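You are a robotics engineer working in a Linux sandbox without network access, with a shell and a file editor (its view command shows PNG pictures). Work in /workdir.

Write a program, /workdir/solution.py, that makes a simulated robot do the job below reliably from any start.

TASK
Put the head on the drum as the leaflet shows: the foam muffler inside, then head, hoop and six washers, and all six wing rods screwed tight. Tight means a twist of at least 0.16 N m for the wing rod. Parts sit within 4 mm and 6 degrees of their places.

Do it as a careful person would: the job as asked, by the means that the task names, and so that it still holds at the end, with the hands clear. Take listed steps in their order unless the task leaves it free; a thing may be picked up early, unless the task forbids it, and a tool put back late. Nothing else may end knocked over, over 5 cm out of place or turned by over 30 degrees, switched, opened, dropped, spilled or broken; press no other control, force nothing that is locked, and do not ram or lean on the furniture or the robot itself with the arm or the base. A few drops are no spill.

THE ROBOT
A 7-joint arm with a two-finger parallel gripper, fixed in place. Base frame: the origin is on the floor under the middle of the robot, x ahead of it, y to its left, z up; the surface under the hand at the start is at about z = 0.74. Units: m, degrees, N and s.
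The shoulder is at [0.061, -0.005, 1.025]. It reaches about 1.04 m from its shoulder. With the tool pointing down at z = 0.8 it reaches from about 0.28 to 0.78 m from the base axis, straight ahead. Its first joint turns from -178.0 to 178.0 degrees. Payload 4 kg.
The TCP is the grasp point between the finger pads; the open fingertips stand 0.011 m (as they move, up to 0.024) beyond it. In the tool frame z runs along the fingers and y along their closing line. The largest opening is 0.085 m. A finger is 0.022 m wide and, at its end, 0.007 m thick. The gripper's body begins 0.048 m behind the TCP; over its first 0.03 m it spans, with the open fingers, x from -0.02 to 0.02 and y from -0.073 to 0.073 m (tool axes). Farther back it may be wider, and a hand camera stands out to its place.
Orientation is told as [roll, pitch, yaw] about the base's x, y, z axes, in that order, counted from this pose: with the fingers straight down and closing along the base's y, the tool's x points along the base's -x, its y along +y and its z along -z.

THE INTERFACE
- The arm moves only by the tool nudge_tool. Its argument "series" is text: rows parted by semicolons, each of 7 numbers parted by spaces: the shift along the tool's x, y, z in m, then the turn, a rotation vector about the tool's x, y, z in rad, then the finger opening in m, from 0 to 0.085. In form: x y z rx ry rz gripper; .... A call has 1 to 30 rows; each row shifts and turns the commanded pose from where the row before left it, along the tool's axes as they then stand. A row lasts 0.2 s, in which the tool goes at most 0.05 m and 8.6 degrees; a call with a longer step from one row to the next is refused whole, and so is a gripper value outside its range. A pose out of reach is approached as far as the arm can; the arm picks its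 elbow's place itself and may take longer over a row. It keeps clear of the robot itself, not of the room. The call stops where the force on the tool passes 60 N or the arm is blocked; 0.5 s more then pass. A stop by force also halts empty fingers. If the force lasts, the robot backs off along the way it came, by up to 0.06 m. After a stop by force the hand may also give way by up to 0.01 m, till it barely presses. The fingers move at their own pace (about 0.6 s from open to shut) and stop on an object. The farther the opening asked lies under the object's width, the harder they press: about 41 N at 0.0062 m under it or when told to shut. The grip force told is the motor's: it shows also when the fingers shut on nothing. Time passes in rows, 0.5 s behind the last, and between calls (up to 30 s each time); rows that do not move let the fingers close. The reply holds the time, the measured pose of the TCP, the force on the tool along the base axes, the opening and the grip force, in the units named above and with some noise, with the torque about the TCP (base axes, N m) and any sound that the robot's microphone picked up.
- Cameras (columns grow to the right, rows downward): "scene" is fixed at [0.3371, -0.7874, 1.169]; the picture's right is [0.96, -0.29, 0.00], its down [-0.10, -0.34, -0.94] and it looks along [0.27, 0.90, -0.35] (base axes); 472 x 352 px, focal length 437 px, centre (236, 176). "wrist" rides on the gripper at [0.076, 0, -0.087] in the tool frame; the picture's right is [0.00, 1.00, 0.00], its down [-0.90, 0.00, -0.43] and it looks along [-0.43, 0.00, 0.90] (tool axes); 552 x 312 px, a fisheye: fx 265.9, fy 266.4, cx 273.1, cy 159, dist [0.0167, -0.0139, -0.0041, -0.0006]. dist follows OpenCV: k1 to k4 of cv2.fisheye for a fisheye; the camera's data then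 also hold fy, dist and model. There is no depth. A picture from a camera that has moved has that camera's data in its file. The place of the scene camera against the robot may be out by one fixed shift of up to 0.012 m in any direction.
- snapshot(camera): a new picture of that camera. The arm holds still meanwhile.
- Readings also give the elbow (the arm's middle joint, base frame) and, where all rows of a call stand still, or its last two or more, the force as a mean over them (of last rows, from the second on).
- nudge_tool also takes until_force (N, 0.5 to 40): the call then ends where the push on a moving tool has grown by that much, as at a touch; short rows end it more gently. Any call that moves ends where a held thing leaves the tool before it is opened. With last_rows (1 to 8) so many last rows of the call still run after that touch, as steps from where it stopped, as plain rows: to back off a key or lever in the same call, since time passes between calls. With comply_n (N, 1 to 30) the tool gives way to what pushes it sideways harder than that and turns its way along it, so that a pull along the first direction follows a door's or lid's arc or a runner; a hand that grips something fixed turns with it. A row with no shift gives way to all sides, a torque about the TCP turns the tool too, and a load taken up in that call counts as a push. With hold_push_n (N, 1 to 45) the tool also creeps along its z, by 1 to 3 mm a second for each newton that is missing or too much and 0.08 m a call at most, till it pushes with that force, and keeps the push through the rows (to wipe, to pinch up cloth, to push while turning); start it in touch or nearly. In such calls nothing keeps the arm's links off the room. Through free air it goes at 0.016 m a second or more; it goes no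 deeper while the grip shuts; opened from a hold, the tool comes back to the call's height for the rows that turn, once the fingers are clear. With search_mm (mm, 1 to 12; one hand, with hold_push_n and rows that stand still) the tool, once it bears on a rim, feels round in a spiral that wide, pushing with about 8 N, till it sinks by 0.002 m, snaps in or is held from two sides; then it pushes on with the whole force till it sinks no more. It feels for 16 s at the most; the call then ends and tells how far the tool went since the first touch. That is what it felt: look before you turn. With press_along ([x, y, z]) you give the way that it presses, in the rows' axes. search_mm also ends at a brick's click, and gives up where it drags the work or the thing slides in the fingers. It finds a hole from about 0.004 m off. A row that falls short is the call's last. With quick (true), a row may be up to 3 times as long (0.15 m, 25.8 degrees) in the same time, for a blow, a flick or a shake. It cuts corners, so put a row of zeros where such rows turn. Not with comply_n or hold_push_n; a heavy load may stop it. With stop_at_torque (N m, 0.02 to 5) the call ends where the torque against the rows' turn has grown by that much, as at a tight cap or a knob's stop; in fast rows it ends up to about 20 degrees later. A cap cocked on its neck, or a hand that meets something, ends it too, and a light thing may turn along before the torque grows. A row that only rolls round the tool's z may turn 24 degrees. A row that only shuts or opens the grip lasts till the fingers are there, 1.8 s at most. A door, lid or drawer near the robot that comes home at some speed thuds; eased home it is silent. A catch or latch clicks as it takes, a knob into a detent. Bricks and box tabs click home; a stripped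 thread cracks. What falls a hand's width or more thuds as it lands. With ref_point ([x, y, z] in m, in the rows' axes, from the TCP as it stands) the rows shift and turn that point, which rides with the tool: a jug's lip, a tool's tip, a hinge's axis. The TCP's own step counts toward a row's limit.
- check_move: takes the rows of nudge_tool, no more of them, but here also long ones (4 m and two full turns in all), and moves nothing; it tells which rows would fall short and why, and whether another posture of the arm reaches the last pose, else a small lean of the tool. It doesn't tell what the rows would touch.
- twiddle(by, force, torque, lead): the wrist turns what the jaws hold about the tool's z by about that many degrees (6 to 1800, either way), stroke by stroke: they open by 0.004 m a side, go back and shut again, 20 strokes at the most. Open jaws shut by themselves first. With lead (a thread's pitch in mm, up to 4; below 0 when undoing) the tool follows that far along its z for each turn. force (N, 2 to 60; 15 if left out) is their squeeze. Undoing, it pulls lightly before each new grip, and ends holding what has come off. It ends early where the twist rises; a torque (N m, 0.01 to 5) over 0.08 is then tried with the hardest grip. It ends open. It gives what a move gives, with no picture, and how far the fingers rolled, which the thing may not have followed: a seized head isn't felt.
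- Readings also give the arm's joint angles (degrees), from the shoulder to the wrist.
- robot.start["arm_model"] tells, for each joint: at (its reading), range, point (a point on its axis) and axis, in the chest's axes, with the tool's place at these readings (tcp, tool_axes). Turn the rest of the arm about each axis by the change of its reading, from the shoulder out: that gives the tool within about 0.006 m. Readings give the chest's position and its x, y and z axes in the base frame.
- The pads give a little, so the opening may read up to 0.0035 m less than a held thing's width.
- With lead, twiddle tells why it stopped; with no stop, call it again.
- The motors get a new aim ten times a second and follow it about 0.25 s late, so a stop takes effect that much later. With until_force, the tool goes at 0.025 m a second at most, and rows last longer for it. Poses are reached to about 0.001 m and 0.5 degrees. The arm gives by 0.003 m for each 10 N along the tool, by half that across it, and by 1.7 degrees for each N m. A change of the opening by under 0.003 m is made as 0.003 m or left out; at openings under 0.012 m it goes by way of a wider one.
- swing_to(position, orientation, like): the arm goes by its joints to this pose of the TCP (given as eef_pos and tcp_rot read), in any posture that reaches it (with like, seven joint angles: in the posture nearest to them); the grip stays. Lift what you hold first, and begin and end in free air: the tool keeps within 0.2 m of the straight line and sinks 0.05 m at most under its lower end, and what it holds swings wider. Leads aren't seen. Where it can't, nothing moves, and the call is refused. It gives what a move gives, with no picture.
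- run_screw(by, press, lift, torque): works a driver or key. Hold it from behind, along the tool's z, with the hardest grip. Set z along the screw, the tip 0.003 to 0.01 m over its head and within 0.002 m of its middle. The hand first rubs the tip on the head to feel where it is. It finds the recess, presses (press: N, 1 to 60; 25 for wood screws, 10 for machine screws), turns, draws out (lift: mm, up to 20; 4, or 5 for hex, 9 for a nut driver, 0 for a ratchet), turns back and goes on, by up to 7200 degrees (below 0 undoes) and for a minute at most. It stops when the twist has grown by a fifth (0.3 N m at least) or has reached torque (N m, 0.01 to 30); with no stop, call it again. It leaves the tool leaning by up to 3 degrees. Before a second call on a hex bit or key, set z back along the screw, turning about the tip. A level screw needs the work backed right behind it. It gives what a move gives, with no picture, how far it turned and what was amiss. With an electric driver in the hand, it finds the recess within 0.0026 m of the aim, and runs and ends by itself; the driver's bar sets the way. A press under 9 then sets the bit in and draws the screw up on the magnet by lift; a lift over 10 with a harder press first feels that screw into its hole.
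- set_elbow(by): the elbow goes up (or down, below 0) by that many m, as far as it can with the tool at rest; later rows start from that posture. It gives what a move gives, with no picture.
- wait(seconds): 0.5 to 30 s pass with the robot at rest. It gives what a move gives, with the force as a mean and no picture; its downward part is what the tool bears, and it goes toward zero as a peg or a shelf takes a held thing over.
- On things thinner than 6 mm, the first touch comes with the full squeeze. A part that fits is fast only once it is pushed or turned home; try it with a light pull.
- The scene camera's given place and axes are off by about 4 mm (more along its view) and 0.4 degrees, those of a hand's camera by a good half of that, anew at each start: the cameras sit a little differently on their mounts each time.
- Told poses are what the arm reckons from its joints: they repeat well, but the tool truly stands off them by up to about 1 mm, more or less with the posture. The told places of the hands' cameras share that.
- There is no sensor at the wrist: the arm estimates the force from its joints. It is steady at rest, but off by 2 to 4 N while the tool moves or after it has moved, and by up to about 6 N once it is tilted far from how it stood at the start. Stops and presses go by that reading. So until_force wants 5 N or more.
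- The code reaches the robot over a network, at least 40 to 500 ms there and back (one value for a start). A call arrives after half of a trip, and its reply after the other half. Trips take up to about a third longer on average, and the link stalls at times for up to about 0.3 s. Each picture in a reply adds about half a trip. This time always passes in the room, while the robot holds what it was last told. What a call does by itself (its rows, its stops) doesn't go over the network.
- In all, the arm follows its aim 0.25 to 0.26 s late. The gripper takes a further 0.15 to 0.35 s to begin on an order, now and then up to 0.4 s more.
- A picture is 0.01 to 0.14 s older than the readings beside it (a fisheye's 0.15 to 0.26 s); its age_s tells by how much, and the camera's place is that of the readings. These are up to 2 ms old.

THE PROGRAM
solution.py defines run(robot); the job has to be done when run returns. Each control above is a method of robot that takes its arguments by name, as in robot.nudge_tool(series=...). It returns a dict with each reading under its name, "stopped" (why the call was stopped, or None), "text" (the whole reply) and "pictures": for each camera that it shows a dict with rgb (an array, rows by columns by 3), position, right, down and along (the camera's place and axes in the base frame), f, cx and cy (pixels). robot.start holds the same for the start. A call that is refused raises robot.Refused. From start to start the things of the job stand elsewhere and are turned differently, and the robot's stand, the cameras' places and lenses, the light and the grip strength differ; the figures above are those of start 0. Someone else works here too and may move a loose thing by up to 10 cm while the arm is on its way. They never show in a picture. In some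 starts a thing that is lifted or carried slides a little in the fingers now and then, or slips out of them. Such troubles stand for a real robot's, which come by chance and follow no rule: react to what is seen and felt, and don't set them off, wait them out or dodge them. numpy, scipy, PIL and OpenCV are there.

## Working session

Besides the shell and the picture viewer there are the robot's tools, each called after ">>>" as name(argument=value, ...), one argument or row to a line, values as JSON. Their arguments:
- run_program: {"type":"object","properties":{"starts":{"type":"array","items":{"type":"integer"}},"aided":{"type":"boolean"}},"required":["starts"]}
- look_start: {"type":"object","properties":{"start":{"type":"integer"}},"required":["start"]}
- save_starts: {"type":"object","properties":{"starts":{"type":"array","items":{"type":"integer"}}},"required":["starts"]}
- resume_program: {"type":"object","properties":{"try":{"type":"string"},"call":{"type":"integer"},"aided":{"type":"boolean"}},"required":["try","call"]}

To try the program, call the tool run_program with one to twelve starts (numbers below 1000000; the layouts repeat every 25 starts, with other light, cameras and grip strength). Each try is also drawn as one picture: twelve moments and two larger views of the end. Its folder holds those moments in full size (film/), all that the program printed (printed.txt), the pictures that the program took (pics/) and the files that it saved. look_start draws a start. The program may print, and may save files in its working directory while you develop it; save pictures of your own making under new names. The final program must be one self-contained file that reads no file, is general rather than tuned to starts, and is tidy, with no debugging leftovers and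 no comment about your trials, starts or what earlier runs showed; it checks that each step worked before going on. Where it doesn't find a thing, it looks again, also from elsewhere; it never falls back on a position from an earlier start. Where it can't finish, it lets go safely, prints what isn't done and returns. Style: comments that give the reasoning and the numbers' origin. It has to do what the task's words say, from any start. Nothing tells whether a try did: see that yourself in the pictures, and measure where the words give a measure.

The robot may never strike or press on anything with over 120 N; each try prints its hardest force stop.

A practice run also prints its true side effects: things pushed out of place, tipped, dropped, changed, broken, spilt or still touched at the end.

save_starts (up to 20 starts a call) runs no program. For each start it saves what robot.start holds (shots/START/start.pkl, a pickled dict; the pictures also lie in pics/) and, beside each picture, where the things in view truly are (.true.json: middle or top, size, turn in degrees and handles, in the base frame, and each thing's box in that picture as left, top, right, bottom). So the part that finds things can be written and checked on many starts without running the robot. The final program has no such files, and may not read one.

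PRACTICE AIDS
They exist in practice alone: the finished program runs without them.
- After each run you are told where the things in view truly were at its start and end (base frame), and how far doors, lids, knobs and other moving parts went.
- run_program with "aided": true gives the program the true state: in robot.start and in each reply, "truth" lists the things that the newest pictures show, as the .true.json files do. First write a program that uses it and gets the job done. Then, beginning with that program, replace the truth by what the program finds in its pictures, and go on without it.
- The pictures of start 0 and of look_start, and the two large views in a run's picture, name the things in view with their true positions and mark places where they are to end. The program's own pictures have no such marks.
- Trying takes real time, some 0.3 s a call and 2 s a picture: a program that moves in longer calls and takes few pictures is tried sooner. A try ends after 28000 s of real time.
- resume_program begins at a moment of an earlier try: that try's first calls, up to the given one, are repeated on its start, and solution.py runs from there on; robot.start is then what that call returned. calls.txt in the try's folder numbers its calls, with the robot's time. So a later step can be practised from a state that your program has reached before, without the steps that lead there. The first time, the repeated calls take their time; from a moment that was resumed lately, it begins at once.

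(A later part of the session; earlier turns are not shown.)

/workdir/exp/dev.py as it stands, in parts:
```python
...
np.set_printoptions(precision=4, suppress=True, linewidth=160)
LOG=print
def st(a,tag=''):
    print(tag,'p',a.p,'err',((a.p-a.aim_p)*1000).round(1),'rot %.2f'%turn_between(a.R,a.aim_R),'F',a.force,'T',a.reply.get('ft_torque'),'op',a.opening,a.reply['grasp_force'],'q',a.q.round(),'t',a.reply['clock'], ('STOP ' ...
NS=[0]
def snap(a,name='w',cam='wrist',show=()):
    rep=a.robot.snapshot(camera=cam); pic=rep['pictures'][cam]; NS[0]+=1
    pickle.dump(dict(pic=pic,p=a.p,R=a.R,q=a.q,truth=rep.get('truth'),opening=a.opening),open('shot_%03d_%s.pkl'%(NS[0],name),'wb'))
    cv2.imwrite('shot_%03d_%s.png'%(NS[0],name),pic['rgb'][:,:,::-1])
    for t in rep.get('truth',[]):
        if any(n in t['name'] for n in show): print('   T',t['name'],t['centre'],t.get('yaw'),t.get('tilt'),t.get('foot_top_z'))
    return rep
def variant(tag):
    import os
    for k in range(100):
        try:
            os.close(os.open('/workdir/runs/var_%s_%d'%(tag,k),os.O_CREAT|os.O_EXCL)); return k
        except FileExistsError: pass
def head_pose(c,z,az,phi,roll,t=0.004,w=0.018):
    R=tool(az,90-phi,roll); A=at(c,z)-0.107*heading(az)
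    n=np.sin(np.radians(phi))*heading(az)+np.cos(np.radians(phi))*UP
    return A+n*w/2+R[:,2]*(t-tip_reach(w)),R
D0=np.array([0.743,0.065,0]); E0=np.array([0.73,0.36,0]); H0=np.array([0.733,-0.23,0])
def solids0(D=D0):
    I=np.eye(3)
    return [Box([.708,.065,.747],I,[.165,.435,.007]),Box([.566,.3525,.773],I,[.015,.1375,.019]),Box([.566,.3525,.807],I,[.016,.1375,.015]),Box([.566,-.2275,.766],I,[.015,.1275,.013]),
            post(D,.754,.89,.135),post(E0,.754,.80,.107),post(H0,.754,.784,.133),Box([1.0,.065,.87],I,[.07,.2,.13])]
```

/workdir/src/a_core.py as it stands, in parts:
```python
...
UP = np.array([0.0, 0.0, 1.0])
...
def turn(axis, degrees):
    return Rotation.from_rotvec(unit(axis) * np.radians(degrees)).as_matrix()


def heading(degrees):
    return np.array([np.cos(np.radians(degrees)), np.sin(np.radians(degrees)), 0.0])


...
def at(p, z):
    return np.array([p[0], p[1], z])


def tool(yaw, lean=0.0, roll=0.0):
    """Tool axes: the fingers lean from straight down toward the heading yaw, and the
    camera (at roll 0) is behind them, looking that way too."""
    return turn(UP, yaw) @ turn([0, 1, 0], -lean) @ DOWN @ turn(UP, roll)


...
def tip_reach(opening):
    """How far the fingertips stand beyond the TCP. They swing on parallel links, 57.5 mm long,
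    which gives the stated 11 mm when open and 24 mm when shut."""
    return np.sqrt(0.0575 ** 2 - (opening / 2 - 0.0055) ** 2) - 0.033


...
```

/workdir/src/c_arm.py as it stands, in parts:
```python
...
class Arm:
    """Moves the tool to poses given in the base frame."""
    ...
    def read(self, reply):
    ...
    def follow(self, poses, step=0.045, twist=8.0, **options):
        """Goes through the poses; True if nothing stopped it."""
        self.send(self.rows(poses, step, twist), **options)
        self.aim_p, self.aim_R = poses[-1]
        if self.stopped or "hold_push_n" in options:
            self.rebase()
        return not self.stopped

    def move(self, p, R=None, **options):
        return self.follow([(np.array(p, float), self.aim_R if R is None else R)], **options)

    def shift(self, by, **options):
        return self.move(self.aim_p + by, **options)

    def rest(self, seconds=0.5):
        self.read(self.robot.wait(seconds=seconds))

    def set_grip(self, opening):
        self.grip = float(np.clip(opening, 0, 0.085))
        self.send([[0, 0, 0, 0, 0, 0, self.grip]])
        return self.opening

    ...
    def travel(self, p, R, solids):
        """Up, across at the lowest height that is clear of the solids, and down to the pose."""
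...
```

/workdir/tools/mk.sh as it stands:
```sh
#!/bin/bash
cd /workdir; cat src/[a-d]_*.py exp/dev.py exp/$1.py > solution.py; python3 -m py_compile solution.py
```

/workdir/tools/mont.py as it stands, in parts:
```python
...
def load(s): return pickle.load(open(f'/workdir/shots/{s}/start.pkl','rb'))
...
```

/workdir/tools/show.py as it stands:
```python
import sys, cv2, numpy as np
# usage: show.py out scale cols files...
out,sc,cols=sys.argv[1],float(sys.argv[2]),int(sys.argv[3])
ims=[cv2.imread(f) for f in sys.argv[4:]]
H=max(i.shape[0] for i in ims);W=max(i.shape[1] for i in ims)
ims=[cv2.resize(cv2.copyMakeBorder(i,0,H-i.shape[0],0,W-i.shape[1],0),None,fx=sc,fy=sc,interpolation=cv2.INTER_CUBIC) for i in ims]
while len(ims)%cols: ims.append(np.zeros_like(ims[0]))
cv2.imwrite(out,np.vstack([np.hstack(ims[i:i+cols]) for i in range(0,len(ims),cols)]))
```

```bash
cd /workdir; head -c 2300 runs/012_start75/printed.txt; echo; head -12 runs/012_start75/calls.txt | cut -c1-200; echo ----; sed -n 4,12p runs/012_start25/printed.txt | cut -c1-400; python3 -c "
import pickle
for s in [0]:
    print(pickle.load(open(f'shots/{s}/start.pkl','rb'))['joint angles'])"
```

```text
VAR 7 -30 0.005
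would fall short: row 2 (row 2: joint 6, 7 at its end (1 is at the shoulder); short by 0.001 m and 4.0 degrees; another posture of the arm reaches the last pose)
travel h 1.02 n 25 plan [-12.   8.   0. 106.  -6.  46.  15.] got [ 18.   9.  35. 107. -14.  47.  24.]
muffler p [ 0.5076 -0.0695  0.7827] err [ 0.6  0.5 -0.3] rot 0.25 F [-0.1  1.3 -2.6] T [-0.22, -0.09, 0.03] op 0.0451 3.7 q [-17.  35.  -7. 125. -53.   1.  65.] t 10.0  
 p [0.743  0.0644 0.8069] err [ 0.  -0.6 -0.1] rot 0.20 F [ 0.  -0.3 -1.9] T [-0.04, 0.08, 0.15] op 0.044 0.1 q [ 20.  53.  26.  76. -32.  37.  16.] t 16.1  
   T foam muffler [0.507, -0.07, 0.77] 50.0 0 [0.74, 0.801]
travel h 0.97 n 22 plan [ -0.  40.  -0. 106.  76. -54.  54.] got [-31.  52. -50. 105.  85. -21.  64.]
 p [0.6689 0.2613 0.8011] err [0.9 0.5 0.4] rot 0.10 F [ 1.   0.5 -4. ] T [0.32, 0.22, 0.03] op 0.0359 0.2 q [-21.  70. -36. 101.  67. -33.  93.] t 27.4  
shut p [0.6691 0.2613 0.8022] err [1.1 0.5 1.5] rot 0.60 F [ 1.6  2.1 -1.9] T [0.52, 0.11, -0.2] op 0.0173 42.0 q [-21.  71. -36. 101.  67. -33.  93.] t 28.7  
level p [0.6687 0.2603 0.9307] err [ 0.7 -0.5 -0. ] rot 0.10 F [ 2.7  1.4 -5.3] T [0.26, 0.5, 0.08] op 0.0132 41.3 q [-28.  72. -44. 104.  72. -48.  95.] t 32.9  
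   T drum head [0.731, 0.361, 0.926] -90.0 2 [0.915, 0.937]
rel [ 0.0005 -0.0045  0.1184]
over p [0.646  0.1206 0.9315] err [0.3 0.1 0.8] rot 0.30 F [ 0.3  1.5 -6.7] T [-0.62, 0.14, -0.03] op 0.0132 41.6 q [  10.   67.  -47.  110.  -54. -114.  122.] t 37.4  
   T drum head [0.749, 0.063, 0.913] -178.0 9 [0.884, 0.942]
near p [0.6464 0.1213 0.8674] err [ 0.7  0.8 -0. ] rot 0.24 F [-0.7  0.5 -6.4] T [-0.58, 0.09, 0.24] op 0.0132 42.1 q [  20.   69.  -30.  108.  -59. -104.  109.] t 39.1  
   T drum head [0.749, 0.062, 0.85] -178.0 9 [0.821, 0.878]
down p [0.6466 0.1209 0.8559] err [0.9 0.4 0.5] rot 0.22 F [-0.4  0.5 -7.9] T [-0.7, -0.15, 0.19] op 0.0132 41.8 q [ 24.  68. -23. 107. -62. -99. 105.] t 40.7  
   T drum head [0.75, 0.063, 0.839] -178.0 9 [0.811, 0.867]
back p [0.6424 0.1233 0.8559] err [1.  0.3 0.5] rot 0.17 F [-0.1  0.2 -7.4] T [-0.47, -0.13, 0.11] op 0.0132 41.8 q [  25.   68.  -23.  107.  -62. -100.  105.] t 42.2  
   T drum head [0.746, 0.065, 0.839] -178.0 9 [0.811, 0.867]
open p [0.6421 0.1231 0.8559] err [0.7 0.1 0.5] ro
1 0.1 s check_move
2 5.8 s nudge_tool
3 7.2 s nudge_tool
4 8.2 s nudge_tool
5 10.0 s nudge_tool
6 11.5 s nudge_tool
7 13.5 s nudge_tool
8 14.7 s nudge_tool
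9 16.1 s nudge_tool
10 17.6 s nudge_tool
11 18.9 s nudge_tool
12 19.1 s snapshot
----
muffler p [ 0.5067 -0.0695  0.7835] err [-0.3  0.5  0.5] rot 0.14 F [-0.2  1.3  1.4] T [-0.19, -0.09, 0.26] op 0.0451 3.6 q [-17.  35.  -7. 125. -10.   0.  22.] t 10.1  
 p [0.7436 0.0653 0.8107] err [0. 0. 0.] rot 0.00 F [-2.   1.2 -0.3] T [-0.21, -0.11, 0.3] op 0.0451 2.9 q [ 9. 51.  6. 75. -4. 34. -3.] t 16.2 STOP stopped in row 4: the force on the tool changed by as much as was asked; the commanded pos 
   T foam muffler [0.743, 0.066, 0.796] 44.0 0 [0.766, 0.827]
travel h 0.97 n 21 plan [ -0.  40.  -0. 106.  76. -54.  54.] got [-10.  41. -15. 106.  78. -45.  57.]
 p [0.6681 0.2613 0.8005] err [ 0.1  0.5 -0.2] rot 0.20 F [-1.8 -0.4 -2.4] T [0.31, -0.38, -0.08] op 0.0357 0.0 q [ -7.  64. -13. 102.  65. -50.  81.] t 26.4  
shut p [0.6679 0.2611 0.8011] err [-0.1  0.3  0.4] rot 0.20 F [-1.6  0.1 -1.5] T [0.47, -0.36, -0.23] op 0.0175 31.9 q [ -7.  64. -13. 102.  65. -51.  81.] t 27.7  
level p [0.6679 0.2611 0.9307] err [-0.1  0.3 -0. ] rot 0.22 F [-0.2  0.4 -2.6] T [0.16, -0.08, 0.09] op 0.0136 32.0 q [-14.  63. -20. 105.  65. -68.  86.] t 31.9  
   T drum head [0.732, 0.363, 0.931] -90.0 0 [0.924, 0.938]
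rel [-0.0002 -0.0001  0.1204]
[13.8, 24.9, 38.6, 79.4, -15.4, 81.0, -155.3]
```

```bash
cd /workdir; python3 - <<'E'
s=open('exp/dev.py').read()
s=s.replace("LOG=print\n","""def LOG(*x):
    with open('log.txt','a') as f: print(*x,file=f)
def fix(robot,s=0):
    if 'arm_model' not in robot.start:
        robot.start['arm_model']=pickle.load(open('/workdir/shots/%d/start.pkl'%s,'rb'))['arm_model']
""").replace("    print(tag,'p'","    LOG(tag,'p'").replace(": print('   T'",": LOG('   T'")
open('exp/dev.py','w').write(s)
E
cat > tools/p.sh <<'E'
#!/bin/bash
sed -E 's/ T \[[^]]*\]//; s/ +/ /g' /workdir/runs/$1/log.txt | cut -c1-${2:-220}
E
cat > exp/e9.py <<'E'
def run(robot):
    fix(robot); a=Arm(robot); S=solids0(); D=D0
    L=at(D,0)-0.123*heading(0); R=tool(0,15,180); a.grip=0.036
    p=at(L,0.792)-R[:,2]*tip_reach(0.016)
    a.travel(p-R[:,2]*0.04,R,S); a.move(p,step=0.01); st(a); a.set_grip(0); st(a,'lug')
    a.shift(np.array([-0.06,0,0]),step=0.01); st(a,'pull'); a.shift(np.array([-0.06,0,0]),step=0.01); st(a,'pull')
    a.set_grip(0.03); a.shift(-R[:,2]*0.05); snap(a,show=['shell','head'])
    D=D+[-0.12,0,0]; S=solids0(D)
    az=150; W=H0+0.1043*heading(az); R=tool(az+90,0,0); a.grip=0.02
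    p=at(W,0.784-0.008+tip_reach(0.003))
    a.travel(p+UP*0.03,R,S); snap(a); a.move(p,step=0.01); st(a); a.set_grip(0); st(a,'wall'); snap(a,show=['hoop'])
    a.shift(UP*0.03,step=0.01); st(a,'lift'); snap(a,show=['hoop']); a.shift(UP*0.08,step=0.02); st(a,'lift'); snap(a,show=['hoop']); a.rest(5); snap(a,cam='scene',show=['hoop'])
    LOG(robot.set_elbow(by=0.1)['text'])
E
tools/mk.sh e9; tail -3 runs/012_start0/calls.txt
```

```text
34 49.8 s nudge_tool
35 50.8 s nudge_tool
36 50.9 s snapshot
```

>>> resume_program(
  try="012_start0",
  call=35,
  aided=true,
)

```text
start 0: the program ran to its end; ended at 80 s after 22 calls; force stops 0; side effects: tom hoop is still touched; picture: runs/013_start0/film.png
truly, at the start (base frame, m): drum head middle [0.73, 0.36, 0.794], turned -90.0 degrees; foam muffler middle [0.507, -0.07, 0.77], turned 41.0 degrees; sleeve washer middle [0.566, -0.115, 0.773], turned -90.0 degrees; drum hoop middle [0.733, -0.23, 0.769], turned -90.0 degrees; sleeve washer middle [0.566, -0.16, 0.773], turned -90.0 degrees; sleeve washer middle [0.566, -0.25, 0.773], turned -90.0 degrees; sleeve washer middle [0.566, -0.205, 0.773], turned -90.0 degrees; sleeve washer middle [0.566, -0.295, 0.773], turned -90.0 degrees; sleeve washer middle [0.566, -0.34, 0.773], turned -90.0 degrees; wing rod middle [0.507, 0.319, 0.747], turned -74.0 degrees; wing rod middle [0.488, 0.46, 0.747], turned 39.0 degrees; wing rod middle [0.46, 0.469, 0.75], turned 120.0 degrees; wing rod middle [0.527, 0.202, 0.748], turned 19.0 degrees; wing rod middle [0.543, 0.356, 0.772], turned -91.0 degrees; wing rod middle [0.566, 0.282, 0.79], turned 0.0 degrees; drum shell middle [0.743, 0.065, 0.791], turned -90.0 degrees
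truly, at the end (base frame, m): drum head middle [0.627, 0.064, 0.824], turned -117.0 degrees; sleeve washer middle [0.566, -0.115, 0.773], turned -90.0 degrees; drum hoop middle [0.721, -0.225, 0.839], turned -92.0 degrees; sleeve washer middle [0.566, -0.16, 0.773], turned -90.0 degrees; sleeve washer middle [0.566, -0.25, 0.773], turned -90.0 degrees; sleeve washer middle [0.566, -0.205, 0.773], turned -90.0 degrees; sleeve washer middle [0.566, -0.295, 0.773], turned -90.0 degrees; sleeve washer middle [0.566, -0.34, 0.773], turned -90.0 degrees; wing rod middle [0.507, 0.319, 0.747], turned -74.0 degrees; wing rod middle [0.488, 0.46, 0.747], turned 39.0 degrees; wing rod middle [0.46, 0.469, 0.75], turned 120.0 degrees; wing rod middle [0.543, 0.356, 0.772], turned -91.0 degrees; wing rod middle [0.566, 0.282, 0.79], turned 0.0 degrees; drum shell middle [0.627, 0.064, 0.791], turned -90.0 degrees; drum work board middle [0.708, 0.065, 0.769], turned -90.0 degrees; orange band t-shirt middle [0.67, -0.549, 0.775], its own corners (two of the hem, then the upper outer ends) [[0.674, -0.469, 0.742], [0.693, -0.544, 0.741], [0.571, -0.566, 0.741], [0.743, -0.489, 0.743]], the middle of its top edge [0.617, -0.641, 0.742], 17% lying open
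```

```bash
cd /workdir; tools/p.sh 013_start0 260; R=runs/013_start0; python3 tools/show.py view/a.png 1.5 2 $R/shot_00[1256]*.png
```

```text
travel h 0.95 n 3 plan [ 8. 27. -0. 91. 3. 47. -9.] got [10. 27. 4. 92. 0. 46. -8.]
 p [0.6132 0.0652 0.8152] err [-0.5 0.2 -0.4] rot 0.16 F [ 0. -0.5 -0.8] op 0.0365 0.1 q [10. 40. 3. 99. 0. 27. -8.] t 55.4 
lug p [0.6137 0.0648 0.8155] err [ 0. -0.2 -0.1] rot 0.22 F [-0.4 0.4 -0.5] op 0.016 40.7 q [10. 40. 3. 99. -0. 27. -7.] t 56.9 
pull p [0.5566 0.0634 0.8156] err [ 2.9 -1.6 -0. ] rot 0.71 F [ 6.4 -0.3 -1.6] op 0.016 40.7 q [ 11. 34. 4. 111. 0. 19. -9.] t 58.9 
pull p [0.497 0.0635 0.8153] err [ 3.3 -1.5 -0.3] rot 0.71 F [ 7.1 -0.9 -0.3] op 0.016 40.7 q [ 14. 30. 5. 122. 0. 13. -10.] t 60.6 
 T drum head [0.627, 0.064, 0.824] -117.0 0 [0.817, 0.83]
 T drum shell [0.627, 0.064, 0.791] -90.0 0 [0.754, 0.829]
travel h 0.93 n 10 plan [-17. 46. 0. 58. -0. 76. 77.] got [-21. 47. -8. 58. 6. 76. 74.]
 p [ 0.6417 -0.1784 0.7984] err [-1. -0.5 -2. ] rot 0.28 F [-0.5 -0.1 -1.1] op 0.0196 0.0 q [-21. 54. -8. 67. 7. 59. 73.] t 69.1 
wall p [ 0.6418 -0.1784 0.7988] err [-0.9 -0.5 -1.6] rot 0.36 F [-0.6 -0.3 -0.9] op 0.0029 36.8 q [-21. 54. -8. 67. 7. 59. 73.] t 70.3 
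 T drum hoop [0.733, -0.23, 0.769] -90.0 0 [0.754, 0.784]
lift p [ 0.6422 -0.1784 0.8289] err [-0.5 -0.5 -1.5] rot 0.46 F [ 0. -0.1 -3.5] op 0.0036 37.2 q [-21. 52. -8. 65. 7. 63. 73.] t 71.9 
 T drum hoop [0.73, -0.23, 0.784] -91.0 8 [0.745, 0.823]
lift p [ 0.6418 -0.1782 0.9096] err [-0.9 -0.3 -0.8] rot 0.49 F [ 1.5 -0.6 -3.4] op 0.0055 39.6 q [-21. 48. -8. 59. 6. 74. 74.] t 73.5 
 T drum hoop [0.721, -0.225, 0.839] -92.0 23 [0.758, 0.919]
 T drum hoop [0.721, -0.225, 0.839] -92.0 23 [0.758, 0.92]
clock: 80.3
eef_pos: [0.642, -0.1781, 0.9093]
tcp_rot: [-0.2, -0.1, -119.8]
wrist_force: [0.5, -0.1, -2.7]
ft_torque: [0.1, 0.19, -0.02]
opening: 0.0055
grasp_force: 39.0
joint angles: [-20.8, 47.7, -8.3, 59.5, 6.5, 73.4, 73.5]
elbow: [0.3479, -0.115, 1.3092]
out of reach, approached as far as the arm can: row 1
chest position: [0.0001, -0.0, 1.0248]
chest axes: [[1.0, 0.0, -0.0001], [0.0, 1.0, 0.0], [0.0001, 0.0, 1.0]]
```

View /workdir/view/a.png

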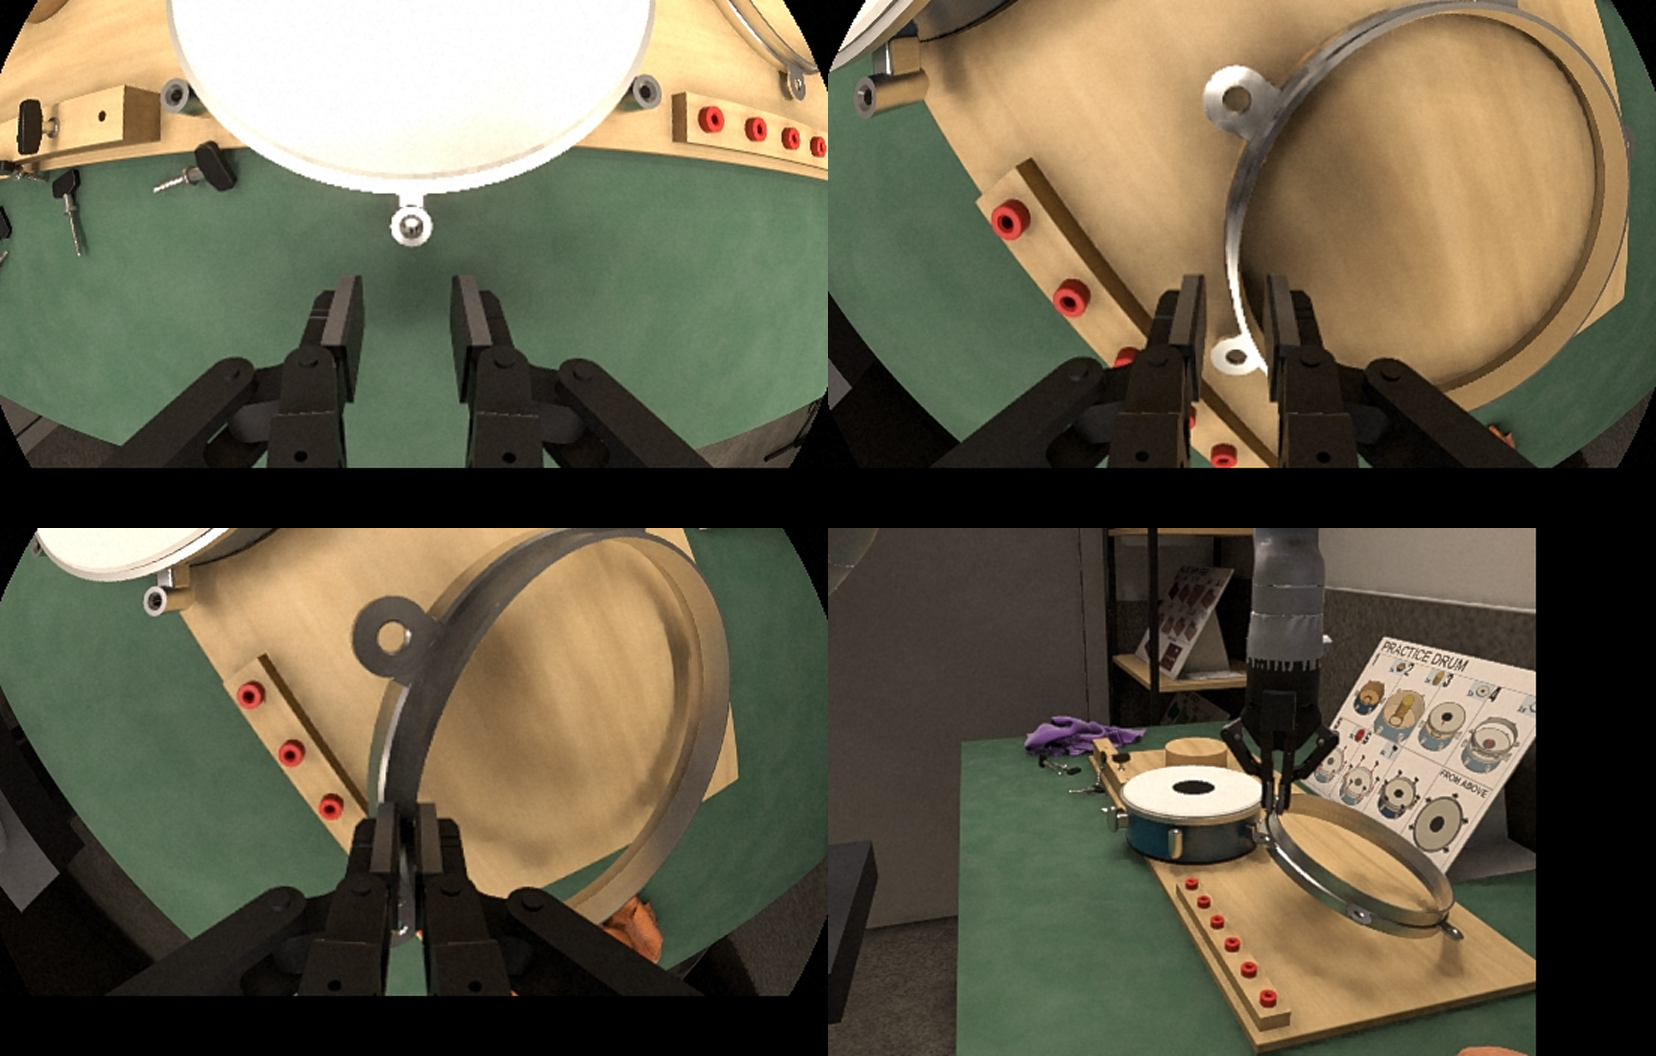

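```bash
cd /workdir; cat >> exp/dev.py <<'E'
def tr(a,name,near=None,cam='wrist',show=True):
    rep=snap(a,cam=cam); ts=[t for t in rep['truth'] if name in t['name']]
    if not ts:
        rep=snap(a,cam='scene'); ts=[t for t in rep['truth'] if name in t['name']]
    t=ts[0] if near is None else min(ts,key=lambda t:np.linalg.norm(np.array(t['centre'])-near))
    LOG('   T',t['name'],t['centre'],t.get('yaw'),t.get('tilt'),t.get('foot_top_z'))
    return t
def quick_head(a):
    S=solids0(); D=D0
    M=np.array([0.507,-0.07,0.783]); R=tool(60,20,180)
    a.travel(M+UP*0.07,R,S); a.move(M); a.set_grip(0.041); st(a,'muffler')
    a.shift(UP*0.115); a.move(at(D,a.aim_p[2])); a.move(at(D,0.766+0.043+0.01)); a.shift(-UP*0.012,step=0.004,until_force=5)
    a.set_grip(0.075); a.shift(UP*0.1)
    a.grip=0.036; az=58; t=0.010
    p,R=head_pose(E0,0.787,az,22,90,t,0.018)
    a.travel(p-R[:,2]*(0.012+t),R,S); a.move(p,step=0.01)
    a.set_grip(0)
    a.shift(UP*0.13,step=0.015); a.move(a.aim_p,tool(az,90,90),twist=4)
    rel=np.array([0,-0.002,0.1195]); R=tool(30,83,90)
    p=at(D,0.8235)+heading(30)*0.003+UP*0.013-R@rel
    a.move(at(p,a.aim_p[2]),R,step=0.03,twist=5)
    a.follow([(p+UP*0.012,R)],step=0.02); a.follow([(p,R),(p-heading(30)*0.003,R)],step=0.004)
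    a.set_grip(0.026); a.shift(-R[:,2]*0.03,step=0.004); a.shift(-R[:,2]*0.02+UP*0.05)
    L=at(D,0)-0.123*heading(0); R=tool(0,10,180); a.grip=0.036
    p=at(L,0.792)-R[:,2]*tip_reach(0.016)
    a.travel(p-R[:,2]*0.04,R,S); a.move(p,step=0.01); a.set_grip(0)
    a.shift(np.array([-0.12,0,0]),step=0.01); st(a,'pull'); a.shift(np.array([0.003,0,0]))
    a.set_grip(0.03); a.shift(-R[:,2]*0.05)
    return np.array(tr(a,'head')['centre'])
E
cat > exp/e10.py <<'E'
def run(robot):
    fix(robot); a=Arm(robot); k=variant('e10'); depth,tilt=[(0.012,4),(0.015,4),(0.018,3),(0.022,3)][k%4]; LOG('VAR',depth,tilt)
    D=at(quick_head(a),0); S=solids0(D)
    az=150; W=H0+0.1043*heading(az); R=tool(az+90,0,0); a.grip=0.024
    p=at(W,0.784-depth+tip_reach(0.003))
    a.travel(p+UP*0.03,R,S); a.move(p,step=0.01); st(a); a.set_grip(0); st(a,'wall')
    a.shift(UP*0.14,step=0.015); st(a,'lift'); t=tr(a,'hoop')
    ax=np.cross(UP,heading(az))
    lean=t['tilt']-tilt
    R=turn(ax,lean)@R; a.move(a.aim_p,R,twist=4); st(a,'lean'); t=tr(a,'hoop')
    rel=np.array(t['centre'])-a.aim_p; LOG('rel',rel)
    c=at(D,0.83+0.104*np.sin(np.radians(t['tilt'])))-heading(az)*0.002
    p=c-rel
    a.move(at(p,a.aim_p[2]),step=0.03); a.move(p+UP*0.014,step=0.015); st(a,'near'); tr(a,'hoop')
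    a.shift(-UP*0.03,step=0.003,until_force=7); st(a,'down'); tr(a,'hoop')
    a.set_grip(0.016); st(a,'open'); tr(a,'hoop'); a.shift(-R[:,2]*0.03,step=0.01); t=tr(a,'hoop'); tr(a,'head')
    a.grip=0.03
    a.travel(at(D,0.95)+[-0.04,0,0],tool(180),S); snap(a)
    # washer
    E=D+0.121*heading(180+t['yaw']+90)
    R=tool(180); Wp=np.array([0.566,-0.205,0.7725+tip_reach(0.016)])
    a.travel(Wp+UP*0.03,R,S); a.move(Wp,step=0.01); a.set_grip(0.012); st(a,'washer')
    ez=t['foot_top_z'][0]+0.013
    a.shift(UP*0.03); p=at(E,ez+0.0025+tip_reach(0.016))
    a.travel(p+UP*0.03,R,S); a.move(p+UP*0.006,step=0.01); st(a); tr(a,'washer',p)
    a.shift(-UP*0.012,step=0.002,until_force=5); st(a,'washer down'); tr(a,'washer',p); a.set_grip(0.026); a.shift(UP*0.03); w=tr(a,'washer',p)
    # rod
    R=tool(90); a.grip=0.044; p=np.array([0.566,0.282,0.822-0.011+tip_reach(0.032)])
    a.travel(p+UP*0.03,R,S); a.move(p,step=0.01); a.set_grip(0); st(a,'rod'); a.shift(UP*0.05,step=0.015); tr(a,'rod',a.p)
    off=0.065-0.011+tip_reach(0.032)
    p=at(w['centre'],w['foot_top_z'][1]+off)
    a.travel(p+UP*0.03,tool(180),S); a.move(p+UP*0.004,step=0.01); st(a); tr(a,'rod',a.p)
    a.shift(-UP*0.04,step=0.003,until_force=5); st(a,'rod down'); tr(a,'rod',a.p); LOG('tip at',a.p[2]-off)
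E
tools/mk.sh e10
```

```text
(no output)
```

>>> run_program(
  starts=[0,25,50,75],
  aided=true,
)

```text
start 0: the program ran to its end; ended at 134 s after 78 calls; force stops 0; side effects: tom rod is still touched; picture: runs/014_start0/film.png
truly, at the start (base frame, m): drum head middle [0.73, 0.36, 0.794], turned -90.0 degrees; foam muffler middle [0.507, -0.07, 0.77], turned 41.0 degrees; sleeve washer middle [0.566, -0.115, 0.773], turned -90.0 degrees; drum hoop middle [0.733, -0.23, 0.769], turned -90.0 degrees; sleeve washer middle [0.566, -0.16, 0.773], turned -90.0 degrees; sleeve washer middle [0.566, -0.25, 0.773], turned -90.0 degrees; sleeve washer middle [0.566, -0.205, 0.773], turned -90.0 degrees; sleeve washer middle [0.566, -0.295, 0.773], turned -90.0 degrees; sleeve washer middle [0.566, -0.34, 0.773], turned -90.0 degrees; wing rod middle [0.507, 0.319, 0.747], turned -74.0 degrees; wing rod middle [0.488, 0.46, 0.747], turned 39.0 degrees; wing rod middle [0.46, 0.469, 0.75], turned 120.0 degrees; wing rod middle [0.527, 0.202, 0.748], turned 19.0 degrees; wing rod middle [0.543, 0.356, 0.772], turned -91.0 degrees; wing rod middle [0.566, 0.282, 0.79], turned 0.0 degrees; drum shell middle [0.743, 0.065, 0.791], turned -90.0 degrees
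truly, at the end (base frame, m): drum head middle [0.626, 0.064, 0.824], turned -119.0 degrees; foam muffler middle [0.47, -0.104, 0.767], turned -57.0 degrees; sleeve washer middle [0.566, -0.115, 0.773], turned -90.0 degrees; drum hoop middle [0.624, 0.064, 0.829], turned -90.0 degrees; sleeve washer middle [0.566, -0.16, 0.773], turned -90.0 degrees; sleeve washer middle [0.566, -0.25, 0.773], turned -90.0 degrees; sleeve washer middle [0.501, 0.064, 0.834], turned -107.0 degrees; sleeve washer middle [0.566, -0.295, 0.773], turned -90.0 degrees; sleeve washer middle [0.566, -0.34, 0.773], turned -90.0 degrees; wing rod middle [0.507, 0.319, 0.747], turned -74.0 degrees; wing rod middle [0.488, 0.46, 0.747], turned 39.0 degrees; wing rod middle [0.46, 0.469, 0.75], turned 120.0 degrees; wing rod middle [0.527, 0.202, 0.748], turned 18.0 degrees; wing rod middle [0.543, 0.356, 0.772], turned -91.0 degrees; wing rod middle [0.505, 0.064, 0.844], turned 99.0 degrees; drum shell middle [0.627, 0.064, 0.791], turned -90.0 degrees

start 25: the program ran to its end; ended at 132 s after 78 calls; force stops 0; side effects: tom rod is still touched; picture: runs/014_start25/film.png
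truly, at the start (base frame, m): drum head middle [0.73, 0.36, 0.794], turned -90.0 degrees; foam muffler middle [0.507, -0.07, 0.77], turned 41.0 degrees; sleeve washer middle [0.566, -0.115, 0.773], turned -90.0 degrees; drum hoop middle [0.733, -0.23, 0.769], turned -90.0 degrees; sleeve washer middle [0.566, -0.16, 0.773], turned -90.0 degrees; sleeve washer middle [0.566, -0.25, 0.773], turned -90.0 degrees; sleeve washer middle [0.566, -0.205, 0.773], turned -90.0 degrees; sleeve washer middle [0.566, -0.295, 0.773], turned -90.0 degrees; sleeve washer middle [0.566, -0.34, 0.773], turned -90.0 degrees; wing rod middle [0.506, 0.319, 0.747], turned -73.0 degrees; wing rod middle [0.488, 0.46, 0.747], turned 39.0 degrees; wing rod middle [0.46, 0.469, 0.75], turned 120.0 degrees; wing rod middle [0.527, 0.203, 0.748], turned 19.0 degrees; wing rod middle [0.543, 0.356, 0.772], turned -91.0 degrees; wing rod middle [0.566, 0.282, 0.79], turned 0.0 degrees; drum shell middle [0.743, 0.065, 0.791], turned -90.0 degrees
truly, at the end (base frame, m): drum head middle [0.627, 0.067, 0.824], turned -119.0 degrees; sleeve washer middle [0.566, -0.115, 0.773], turned -90.0 degrees; drum hoop middle [0.63, 0.065, 0.834], turned -90.0 degrees; sleeve washer middle [0.566, -0.16, 0.773], turned -90.0 degrees; sleeve washer middle [0.566, -0.25, 0.773], turned -90.0 degrees; sleeve washer middle [0.509, 0.063, 0.843], turned -93.0 degrees; sleeve washer middle [0.566, -0.295, 0.773], turned -90.0 degrees; sleeve washer middle [0.566, -0.34, 0.773], turned -90.0 degrees; wing rod middle [0.506, 0.319, 0.747], turned -73.0 degrees; wing rod middle [0.488, 0.46, 0.747], turned 39.0 degrees; wing rod middle [0.46, 0.469, 0.75], turned 120.0 degrees; wing rod middle [0.527,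 0.203, 0.748], turned 18.0 degrees; wing rod middle [0.543, 0.356, 0.772], turned -91.0 degrees; wing rod middle [0.508, 0.066, 0.881], turned 90.0 degrees; drum shell middle [0.628, 0.067, 0.791], turned -90.0 degrees; drum work board middle [0.708, 0.065, 0.769], turned -90.0 degrees

start 50: the program ran to its end; ended at 127 s after 78 calls; force stops 0; side effects: tom rod is still touched; picture: runs/014_start50/film.png
truly, at the start (base frame, m): drum head middle [0.73, 0.36, 0.794], turned -90.0 degrees; foam muffler middle [0.507, -0.07, 0.77], turned 41.0 degrees; sleeve washer middle [0.566, -0.115, 0.773], turned -90.0 degrees; drum hoop middle [0.733, -0.23, 0.769], turned -90.0 degrees; sleeve washer middle [0.566, -0.16, 0.773], turned -90.0 degrees; sleeve washer middle [0.566, -0.25, 0.773], turned -90.0 degrees; sleeve washer middle [0.566, -0.205, 0.773], turned -90.0 degrees; sleeve washer middle [0.566, -0.295, 0.773], turned -90.0 degrees; sleeve washer middle [0.566, -0.34, 0.773], turned -90.0 degrees; wing rod middle [0.507, 0.319, 0.747], turned -74.0 degrees; wing rod middle [0.488, 0.46, 0.747], turned 39.0 degrees; wing rod middle [0.46, 0.469, 0.75], turned 120.0 degrees; wing rod middle [0.527, 0.202, 0.748], turned 19.0 degrees; wing rod middle [0.543, 0.356, 0.772], turned -91.0 degrees; wing rod middle [0.566, 0.282, 0.79], turned 0.0 degrees; drum work board middle [0.708, 0.065, 0.769], turned -90.0 degrees
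truly, at the end (base frame, m): drum head middle [0.628, 0.066, 0.824], turned -118.0 degrees; sleeve washer middle [0.566, -0.115, 0.773], turned -90.0 degrees; drum hoop middle [0.63, 0.066, 0.831], turned -90.0 degrees; sleeve washer middle [0.566, -0.16, 0.773], turned -90.0 degrees; sleeve washer middle [0.566, -0.25, 0.773], turned -90.0 degrees; sleeve washer middle [0.509, 0.065, 0.835], turned -90.0 degrees; sleeve washer middle [0.566, -0.295, 0.773], turned -90.0 degrees; sleeve washer middle [0.566, -0.34, 0.773], turned -90.0 degrees; wing rod middle [0.507, 0.319, 0.747], turned -74.0 degrees; wing rod middle [0.488, 0.46, 0.747], turned 39.0 degrees; wing rod middle [0.46, 0.469, 0.75], turned 120.0 degrees; wing rod middle [0.527, 0.202, 0.748], turned 18.0 degrees; wing rod middle [0.543, 0.356, 0.772], turned -91.0 degrees; wing rod middle [0.508, 0.067, 0.874], turned 90.0 degrees; drum shell middle [0.627, 0.065, 0.791], turned -90.0 degrees; drum work board middle [0.708, 0.065, 0.769], turned -90.0 degrees

start 75: the program ran to its end; ended at 125 s after 77 calls; force stops 0; side effects: tom rod is still touched; picture: runs/014_start75/film.png
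truly, at the start (base frame, m): drum head middle [0.73, 0.36, 0.794], turned -90.0 degrees; foam muffler middle [0.507, -0.07, 0.77], turned 41.0 degrees; sleeve washer middle [0.566, -0.115, 0.773], turned -90.0 degrees; drum hoop middle [0.733, -0.23, 0.769], turned -90.0 degrees; sleeve washer middle [0.566, -0.16, 0.773], turned -90.0 degrees; sleeve washer middle [0.566, -0.25, 0.773], turned -90.0 degrees; sleeve washer middle [0.566, -0.205, 0.773], turned -90.0 degrees; sleeve washer middle [0.566, -0.295, 0.773], turned -90.0 degrees; sleeve washer middle [0.566, -0.34, 0.773], turned -90.0 degrees; wing rod middle [0.507, 0.319, 0.747], turned -74.0 degrees; wing rod middle [0.488, 0.46, 0.747], turned 39.0 degrees; wing rod middle [0.46, 0.469, 0.75], turned 120.0 degrees; wing rod middle [0.527, 0.202, 0.748], turned 19.0 degrees; wing rod middle [0.543, 0.356, 0.772], turned -91.0 degrees; wing rod middle [0.566, 0.282, 0.79], turned 0.0 degrees
truly, at the end (base frame, m): drum head middle [0.629, 0.065, 0.824], turned -118.0 degrees; sleeve washer middle [0.566, -0.115, 0.773], turned -90.0 degrees; drum hoop middle [0.631, 0.064, 0.831], turned -89.0 degrees; sleeve washer middle [0.566, -0.16, 0.773], turned -90.0 degrees; sleeve washer middle [0.566, -0.25, 0.773], turned -90.0 degrees; sleeve washer middle [0.509, 0.062, 0.838], turned -89.0 degrees; sleeve washer middle [0.566, -0.295, 0.773], turned -90.0 degrees; sleeve washer middle [0.566, -0.34, 0.773], turned -90.0 degrees; wing rod middle [0.507, 0.319, 0.747], turned -74.0 degrees; wing rod middle [0.488, 0.46, 0.747], turned 39.0 degrees; wing rod middle [0.46, 0.469, 0.75], turned 120.0 degrees; wing rod middle [0.527, 0.202, 0.748], turned 18.0 degrees; wing rod middle [0.543, 0.356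, 0.772], turned -91.0 degrees; wing rod middle [0.511, 0.066, 0.875], turned 90.0 degrees; drum shell middle [0.628, 0.063, 0.791], turned -90.0 degrees; drum work board middle [0.708, 0.065, 0.769], turned -90.0 degrees
```

```bash
cd /workdir; for s in 0 25 50 75; do echo == $s; tools/p.sh 014_start$s 150 | grep -v '^travel' | sed -E 's/ q \[[^]]*\]//; s/err \[[^]]*\] rot [0-9.]+//'; done; grep -h SWING runs/014*/log.txt
```

```text
== 0
VAR 0.022 3
SWING plan [-22. 19. 0. 95. 158. -64. -88.] got [-20. 19. 3. 95. 157. -65. -87.]
muffler p [ 0.5063 -0.0703 0.7834]  F [-1.6 -0.9 1.6] op 0.0412 12.4 t 16.8 
SWING plan [ 7. 28. -0. 79. 1. 63. -8.] got [ 7. 28. -1. 78. 2. 64. -8.]
pull p [0.4999 0.0644 0.8161]  F [ 6. -0.8 -0.9] op 0.016 40.2 t 68.6 
 T drum head [0.627, 0.064, 0.824] -118.0 0 [0.817, 0.83]
 p [ 0.6433 -0.1775 0.7866]  F [0.1 0. 0.5] op 0.0236 0.1 t 80.3 
wall p [ 0.643 -0.1774 0.7865]  F [-1.1 -0.2 0.9] op 0.0072 40.7 t 81.7 
lift p [ 0.6425 -0.177 0.9262]  F [ 0.4 0.3 -4.3] op 0.0072 40.8 t 84.3 
 T drum hoop [0.735, -0.23, 0.907] -89.0 1 [0.888, 0.925]
lean p [ 0.6429 -0.1771 0.9259]  F [-0.7 2. -3. ] op 0.0072 40.7 t 85.3 
 T drum hoop [0.735, -0.23, 0.903] -89.0 3 [0.879, 0.926]
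rel [ 0.0923 -0.0522 -0.0234]
near p [0.5364 0.1155 0.872 ]  F [ 0.3 0.4 -3.8] op 0.0072 40.3 t 89.6 
 T drum hoop [0.629, 0.063, 0.849] -89.0 3 [0.826, 0.873]
down p [0.5363 0.1151 0.855 ]  F [-0.4 0.5 -1.9] op 0.0072 40.2 t 92.2 STOP stopped in row 9: t
 T drum hoop [0.629, 0.063, 0.833] -89.0 2 [0.811, 0.855]
open p [0.5366 0.1152 0.8552]  F [0.4 0. 0.4] op 0.016 0.2 t 93.6 
 T drum hoop [0.628, 0.063, 0.831] -89.0 1 [0.813, 0.849]
 T drum hoop [0.628, 0.063, 0.831] -89.0 1 [0.813, 0.849]
 T drum head [0.628, 0.064, 0.824] -118.0 0 [0.817, 0.83]
washer p [ 0.5649 -0.2052 0.7959]  F [ 0.1 -1.3 -0.9] op 0.016 19.8 t 104.1 
 p [0.5067 0.0616 0.8588]  F [ 1. 1.4 -0.2] op 0.016 19.7 t 110.0 
 T sleeve washer [0.507, 0.061, 0.836] -90.0 1 [0.83, 0.842]
washer down p [0.5059 0.0614 0.8539]  F [ 1.4 -0.1 -0.1] op 0.016 19.6 t 111.7 STOP stopped in 
 T sleeve washer [0.506, 0.062, 0.831] -90.0 0 [0.825, 0.837]
 T sleeve washer [0.506, 0.062, 0.831] -90.0 0 [0.825, 0.837]
rod p [0.5664 0.2812 0.8339]  F [0.9 0.7 0. ] op 0.0319 40.5 t 123.4 
 T wing rod [0.566, 0.283, 0.839] 0.0 0 [0.806, 0.871]
 p [0.5058 0.0626 0.9178]  F [ 0.2 -0.2 0. ] op 0.0319 40.3 t 130.3 
 T wing rod [0.505, 0.063, 0.874] 90.0 0 [0.841, 0.906]
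rod down p [0.5071 0.0631 0.8868]  F [0.5 0.4 0.1] op 0.0329 40.6 t 133.7 STOP stopped in row 1
 T wing rod [0.506, 0.064, 0.844] 99.0 5 [0.81, 0.877]
tip at 0.8092668238995897
== 25
VAR 0.012 4
SWING plan [-22. 19. 0. 95. 158. -64. -88.] got [-19. 19. 5. 95. 156. -65. -87.]
muffler p [ 0.5065 -0.0703 0.7835]  F [-0.6 -0.5 3.3] op 0.0427 5.2 t 19.4 
SWING plan [ 7. 28. -0. 79. 1. 63. -8.] got [ 6. 28. -1. 78. 2. 64. -8.]
pull p [0.5005 0.0659 0.8159]  F [6. 0.6 1. ] op 0.0161 32.0 t 68.8 
 T drum head [0.628, 0.066, 0.824] -118.0 0 [0.817, 0.83]
 p [ 0.6434 -0.1781 0.7962]  F [-1.3 -1.1 1.6] op 0.0234 0.1 t 79.0 
wall p [ 0.6432 -0.1782 0.7964]  F [-2.1 -1.3 1.8] op 0.0028 27.5 t 80.2 
lift p [ 0.6435 -0.1775 0.9352]  F [-1.6 1.2 -2.2] op 0.0053 30.0 t 83.0 
 T drum hoop [0.729, -0.226, 0.88] -90.0 16 [0.818, 0.941]
lean p [ 0.6428 -0.1774 0.9363]  F [-1.1 2.5 -2.4] op 0.0059 31.2 t 84.3 
 T drum hoop [0.736, -0.23, 0.896] -89.0 8 [0.858, 0.933]
rel [ 0.0933 -0.0522 -0.0404]
near p [0.5368 0.1178 0.8981]  F [ 0.6 0.9 -2.7] op 0.0059 30.8 t 88.5 
 T drum hoop [0.628, 0.066, 0.855] -89.0 8 [0.816, 0.895]
down p [0.537 0.1176 0.8696]  F [-0.8 0.7 1.2] op 0.0053 29.9 t 91.5 
 T drum hoop [0.63, 0.065, 0.834] -89.0 4 [0.808, 0.861]
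open p [0.5366 0.1177 0.8697]  F [-0.4 0.8 -1.1] op 0.0161 0.0 t 93.4 
 T drum hoop [0.63, 0.065, 0.834] -89.0 4 [0.808, 0.861]
 T drum hoop [0.63, 0.065, 0.834] -89.0 4 [0.808, 0.861]
 T drum head [0.627, 0.067, 0.824] -119.0 0 [0.817, 0.83]
washer p [ 0.5668 -0.2052 0.7966]  F [0.2 0.6 0.6] op 0.0161 11.8 t 105.7 
 p [0.5092 0.0639 0.8629]  F [-4.8 -2.8 19.5] op 0.0161 12.5 t 111.3 
 T sleeve washer [0.508, 0.065, 0.843] -91.0 12 [0.836, 0.851]
washer down p [0.5093 0.0638 0.8645]  F [-1.7 -1.4 6.6] op 0.0161 12.2 t 112.9 STOP stopped in 
 T sleeve washer [0.508, 0.065, 0.845] -91.0 12 [0.838, 0.853]
 T sleeve washer [0.509, 0.063, 0.843] -93.0 4 [0.836, 0.849]
rod p [0.5646 0.2819 0.8318]  F [0.3 0.5 1.6] op 0.0318 31.9 t 123.3 
 T wing rod [0.565, 0.283, 0.839] 0.0 3 [0.805, 0.872]
 p [0.5077 0.0637 0.9263]  F [0.3 1.1 1. ] op 0.0318 31.5 t 130.5 
 T wing rod [0.508, 0.066, 0.885] 90.0 3 [0.852, 0.919]
rod down p [0.5079 0.0638 0.9226]  F [-0.3 1.1 1. ] op 0.0318 31.4 t 131.9 STOP stopped in row 4
 T wing rod [0.508, 0.066, 0.881] 90.0 3 [0.848, 0.915]
tip at 0.8450668238995896
== 50
VAR 0.015 4
SWING plan [-22. 19. 0. 95. -22. 64. 92.] got [-21. 20. 1. 95. -22. 65. 92.]
muffler p [ 0.5067 -0.0709 0.7839]  F [ 0.9 -2.4 3.6] op 0.0432 5.5 t 17.6 
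SWING plan [ 7. 28. -0. 79. 1. 63. -8.] got [ 7. 28. -1. 78. 2. 64. -8.]
pull p [0.4999 0.0654 0.8155]  F [ 7.9 -0.3 0.8] op 0.016 28.7 t 68.2 
 T drum head [0.627, 0.066, 0.824] -118.0 0 [0.817, 0.83]
 p [ 0.6429 -0.1781 0.7931]  F [ 2. -0.1 -0.7] op 0.0236 0.1 t 77.5 
wall p [ 0.6427 -0.178 0.7931]  F [ 1.4 0.5 -0.4] op 0.0028 24.3 t 78.7 
lift p [ 0.643 -0.1776 0.933 ]  F [ 0. 0.9 -4.2] op 0.0036 25.4 t 81.2 
 T drum hoop [0.733, -0.23, 0.902] -90.0 4 [0.875, 0.928]
lean p [ 0.643 -0.1777 0.9326]  F [ 0.1 0.7 -4. ] op 0.0036 25.5 t 82.2 
 T drum hoop [0.733, -0.23, 0.901] -90.0 4 [0.875, 0.928]
rel [ 0.0903 -0.0522 -0.0324]
near p [0.5387 0.1175 0.8833]  F [ 1.4 0.3 -2.9] op 0.0036 25.5 t 86.5 
 T drum hoop [0.629, 0.066, 0.851] -90.0 4 [0.823, 0.879]
down p [0.5388 0.1179 0.8575]  F [-0.1 0.2 -2.2] op 0.0032 25.4 t 89.6 STOP stopped in row 11:
 T drum hoop [0.63, 0.066, 0.831] -90.0 1 [0.813, 0.849]
open p [0.5392 0.1171 0.8578]  F [-0.7 0.6 0.3] op 0.016 0.0 t 91.0 
 T drum hoop [0.631, 0.066, 0.831] -90.0 1 [0.813, 0.849]
 T drum hoop [0.631, 0.066, 0.831] -90.0 1 [0.813, 0.849]
 T drum head [0.629, 0.066, 0.824] -118.0 0 [0.817, 0.83]
washer p [ 0.5643 -0.2052 0.7963]  F [ 1. -0.1 0.4] op 0.016 13.9 t 101.7 
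 p [0.5066 0.0657 0.8608]  F [ 1.5 -1.3 3. ] op 0.016 13.7 t 107.3 
 T sleeve washer [0.508, 0.066, 0.838] -90.0 3 [0.832, 0.844]
washer down p [0.5069 0.0651 0.8585]  F [ 2.4 -0.9 0.1] op 0.016 14.3 t 109.0 STOP stopped in r
 T sleeve washer [0.508, 0.065, 0.838] -90.0 12 [0.83, 0.845]
 T sleeve washer [0.508, 0.065, 0.837] -91.0 15 [0.829, 0.846]
rod p [0.5643 0.2828 0.8339]  F [1.3 1.1 0.5] op 0.032 29.0 t 118.6 
 T wing rod [0.566, 0.282, 0.841] 0.0 3 [0.807, 0.874]
 p [0.5071 0.0657 0.927 ]  F [1.2 0.1 0.7] op 0.032 29.4 t 124.7 
 T wing rod [0.508, 0.067, 0.883] 90.0 3 [0.85, 0.917]
rod down p [0.5072 0.0662 0.9175]  F [ 0.3 0.1 -0.3] op 0.032 29.0 t 126.7 STOP stopped in row 6
 T wing rod [0.507, 0.067, 0.874] 90.0 4 [0.84, 0.907]
tip at 0.8399668238995897
== 75
VAR 0.018 3
muffler p [ 0.5071 -0.0702 0.7841]  F [0. 0. 1.2] op 0.0424 6.2 t 9.1 
SWING plan [ 7. 28. -0. 79. 1. 63. -8.] got [ 7. 28. 0. 79. 2. 63. -8.]
pull p [0.5011 0.0638 0.8157]  F [ 8.7 -0.6 -3.6] op 0.0159 41.1 t 62.9 
 T drum head [0.629, 0.065, 0.824] -118.0 0 [0.817, 0.83]
 p [ 0.6436 -0.1778 0.7902]  F [-0.6 -0.3 -0.3] op 0.0235 0.0 t 72.8 
wall p [ 0.6436 -0.1776 0.7922]  F [-0.7 -0.1 1.8] op 0.0027 37.5 t 74.2 
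lift p [ 0.6433 -0.1783 0.9295]  F [ 0. 0.6 -4.1] op 0.0032 37.7 t 77.6 
 T drum hoop [0.735, -0.23, 0.903] -89.0 2 [0.883, 0.923]
lean p [ 0.6429 -0.178 0.9296]  F [-0.3 0.1 -4.3] op 0.0032 37.1 t 78.8 
 T drum hoop [0.734, -0.229, 0.902] -89.0 3 [0.879, 0.925]
rel [ 0.0913 -0.0512 -0.0284]
near p [0.5408 0.1154 0.8768]  F [-0.6 -0.3 -3.6] op 0.0032 37.6 t 83.2 
 T drum hoop [0.632, 0.064, 0.849] -89.0 3 [0.826, 0.872]
down p [0.5403 0.1151 0.862 ]  F [-1.3 0.3 -3.5] op 0.0032 37.9 t 85.6 STOP stopped in row 8: t
 T drum hoop [0.631, 0.064, 0.834] -89.0 3 [0.811, 0.857]
open p [0.5405 0.1149 0.8628]  F [-1.6 0.6 -1. ] op 0.0159 0.0 t 87.1 
 T drum hoop [0.632, 0.064, 0.831] -89.0 1 [0.813, 0.849]
 T drum hoop [0.632, 0.064, 0.831] -89.0 1 [0.813, 0.849]
 T drum head [0.63, 0.065, 0.824] -118.0 0 [0.817, 0.83]
washer p [ 0.5659 -0.2049 0.7973]  F [-1.6 -0.3 -0.8] op 0.0159 16.2 t 98.0 
 p [0.5085 0.0629 0.8624]  F [-0.7 -0.5 4.6] op 0.0159 16.3 t 103.9 
 T sleeve washer [0.509, 0.063, 0.838] -90.0 2 [0.832, 0.845]
washer down p [0.5097 0.0623 0.8606]  F [-0.4 -0.5 1.7] op 0.0159 16.4 t 105.7 STOP stopped in 
 T sleeve washer [0.509, 0.062, 0.838] -91.0 16 [0.83, 0.846]
 T sleeve washer [0.509, 0.063, 0.838] -89.0 28 [0.829, 0.847]
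rod p [0.564 0.2825 0.8338]  F [-0.3 0.8 0.2] op 0.0321 41.9 t 116.4 
 T wing rod [0.566, 0.282, 0.839] 0.0 2 [0.806, 0.872]
 p [0.5083 0.0639 0.9283]  F [-0.2 0.1 0. ] op 0.0321 41.4 t 122.8 
 T wing rod [0.51, 0.065, 0.884] 90.0 3 [0.851, 0.917]
rod down p [0.5086 0.0645 0.9198]  F [-0.3 0.1 0.2] op 0.0321 42.0 t 124.7 STOP stopped in row 6
 T wing rod [0.511, 0.066, 0.876] 90.0 3 [0.842, 0.909]
tip at 0.8422668238995896
SWING plan [-22.  19.   0.  95. 158. -64. -88.] got [-20.  19.   3.  95. 157. -65. -87.]
SWING plan [ 7. 28. -0. 79.  1. 63. -8.] got [ 7. 28. -1. 78.  2. 64. -8.]
SWING plan [-22.  19.   0.  95. 158. -64. -88.] got [-19.  19.   5.  95. 156. -65. -87.]
SWING plan [ 7. 28. -0. 79.  1. 63. -8.] got [ 6. 28. -1. 78.  2. 64. -8.]
SWING plan [-22.  19.   0.  95. -22.  64.  92.] got [-21.  20.   1.  95. -22.  65.  92.]
SWING plan [ 7. 28. -0. 79.  1. 63. -8.] got [ 7. 28. -1. 78.  2. 64. -8.]
SWING plan [ 7. 28. -0. 79.  1. 63. -8.] got [ 7. 28.  0. 79.  2. 63. -8.]
```

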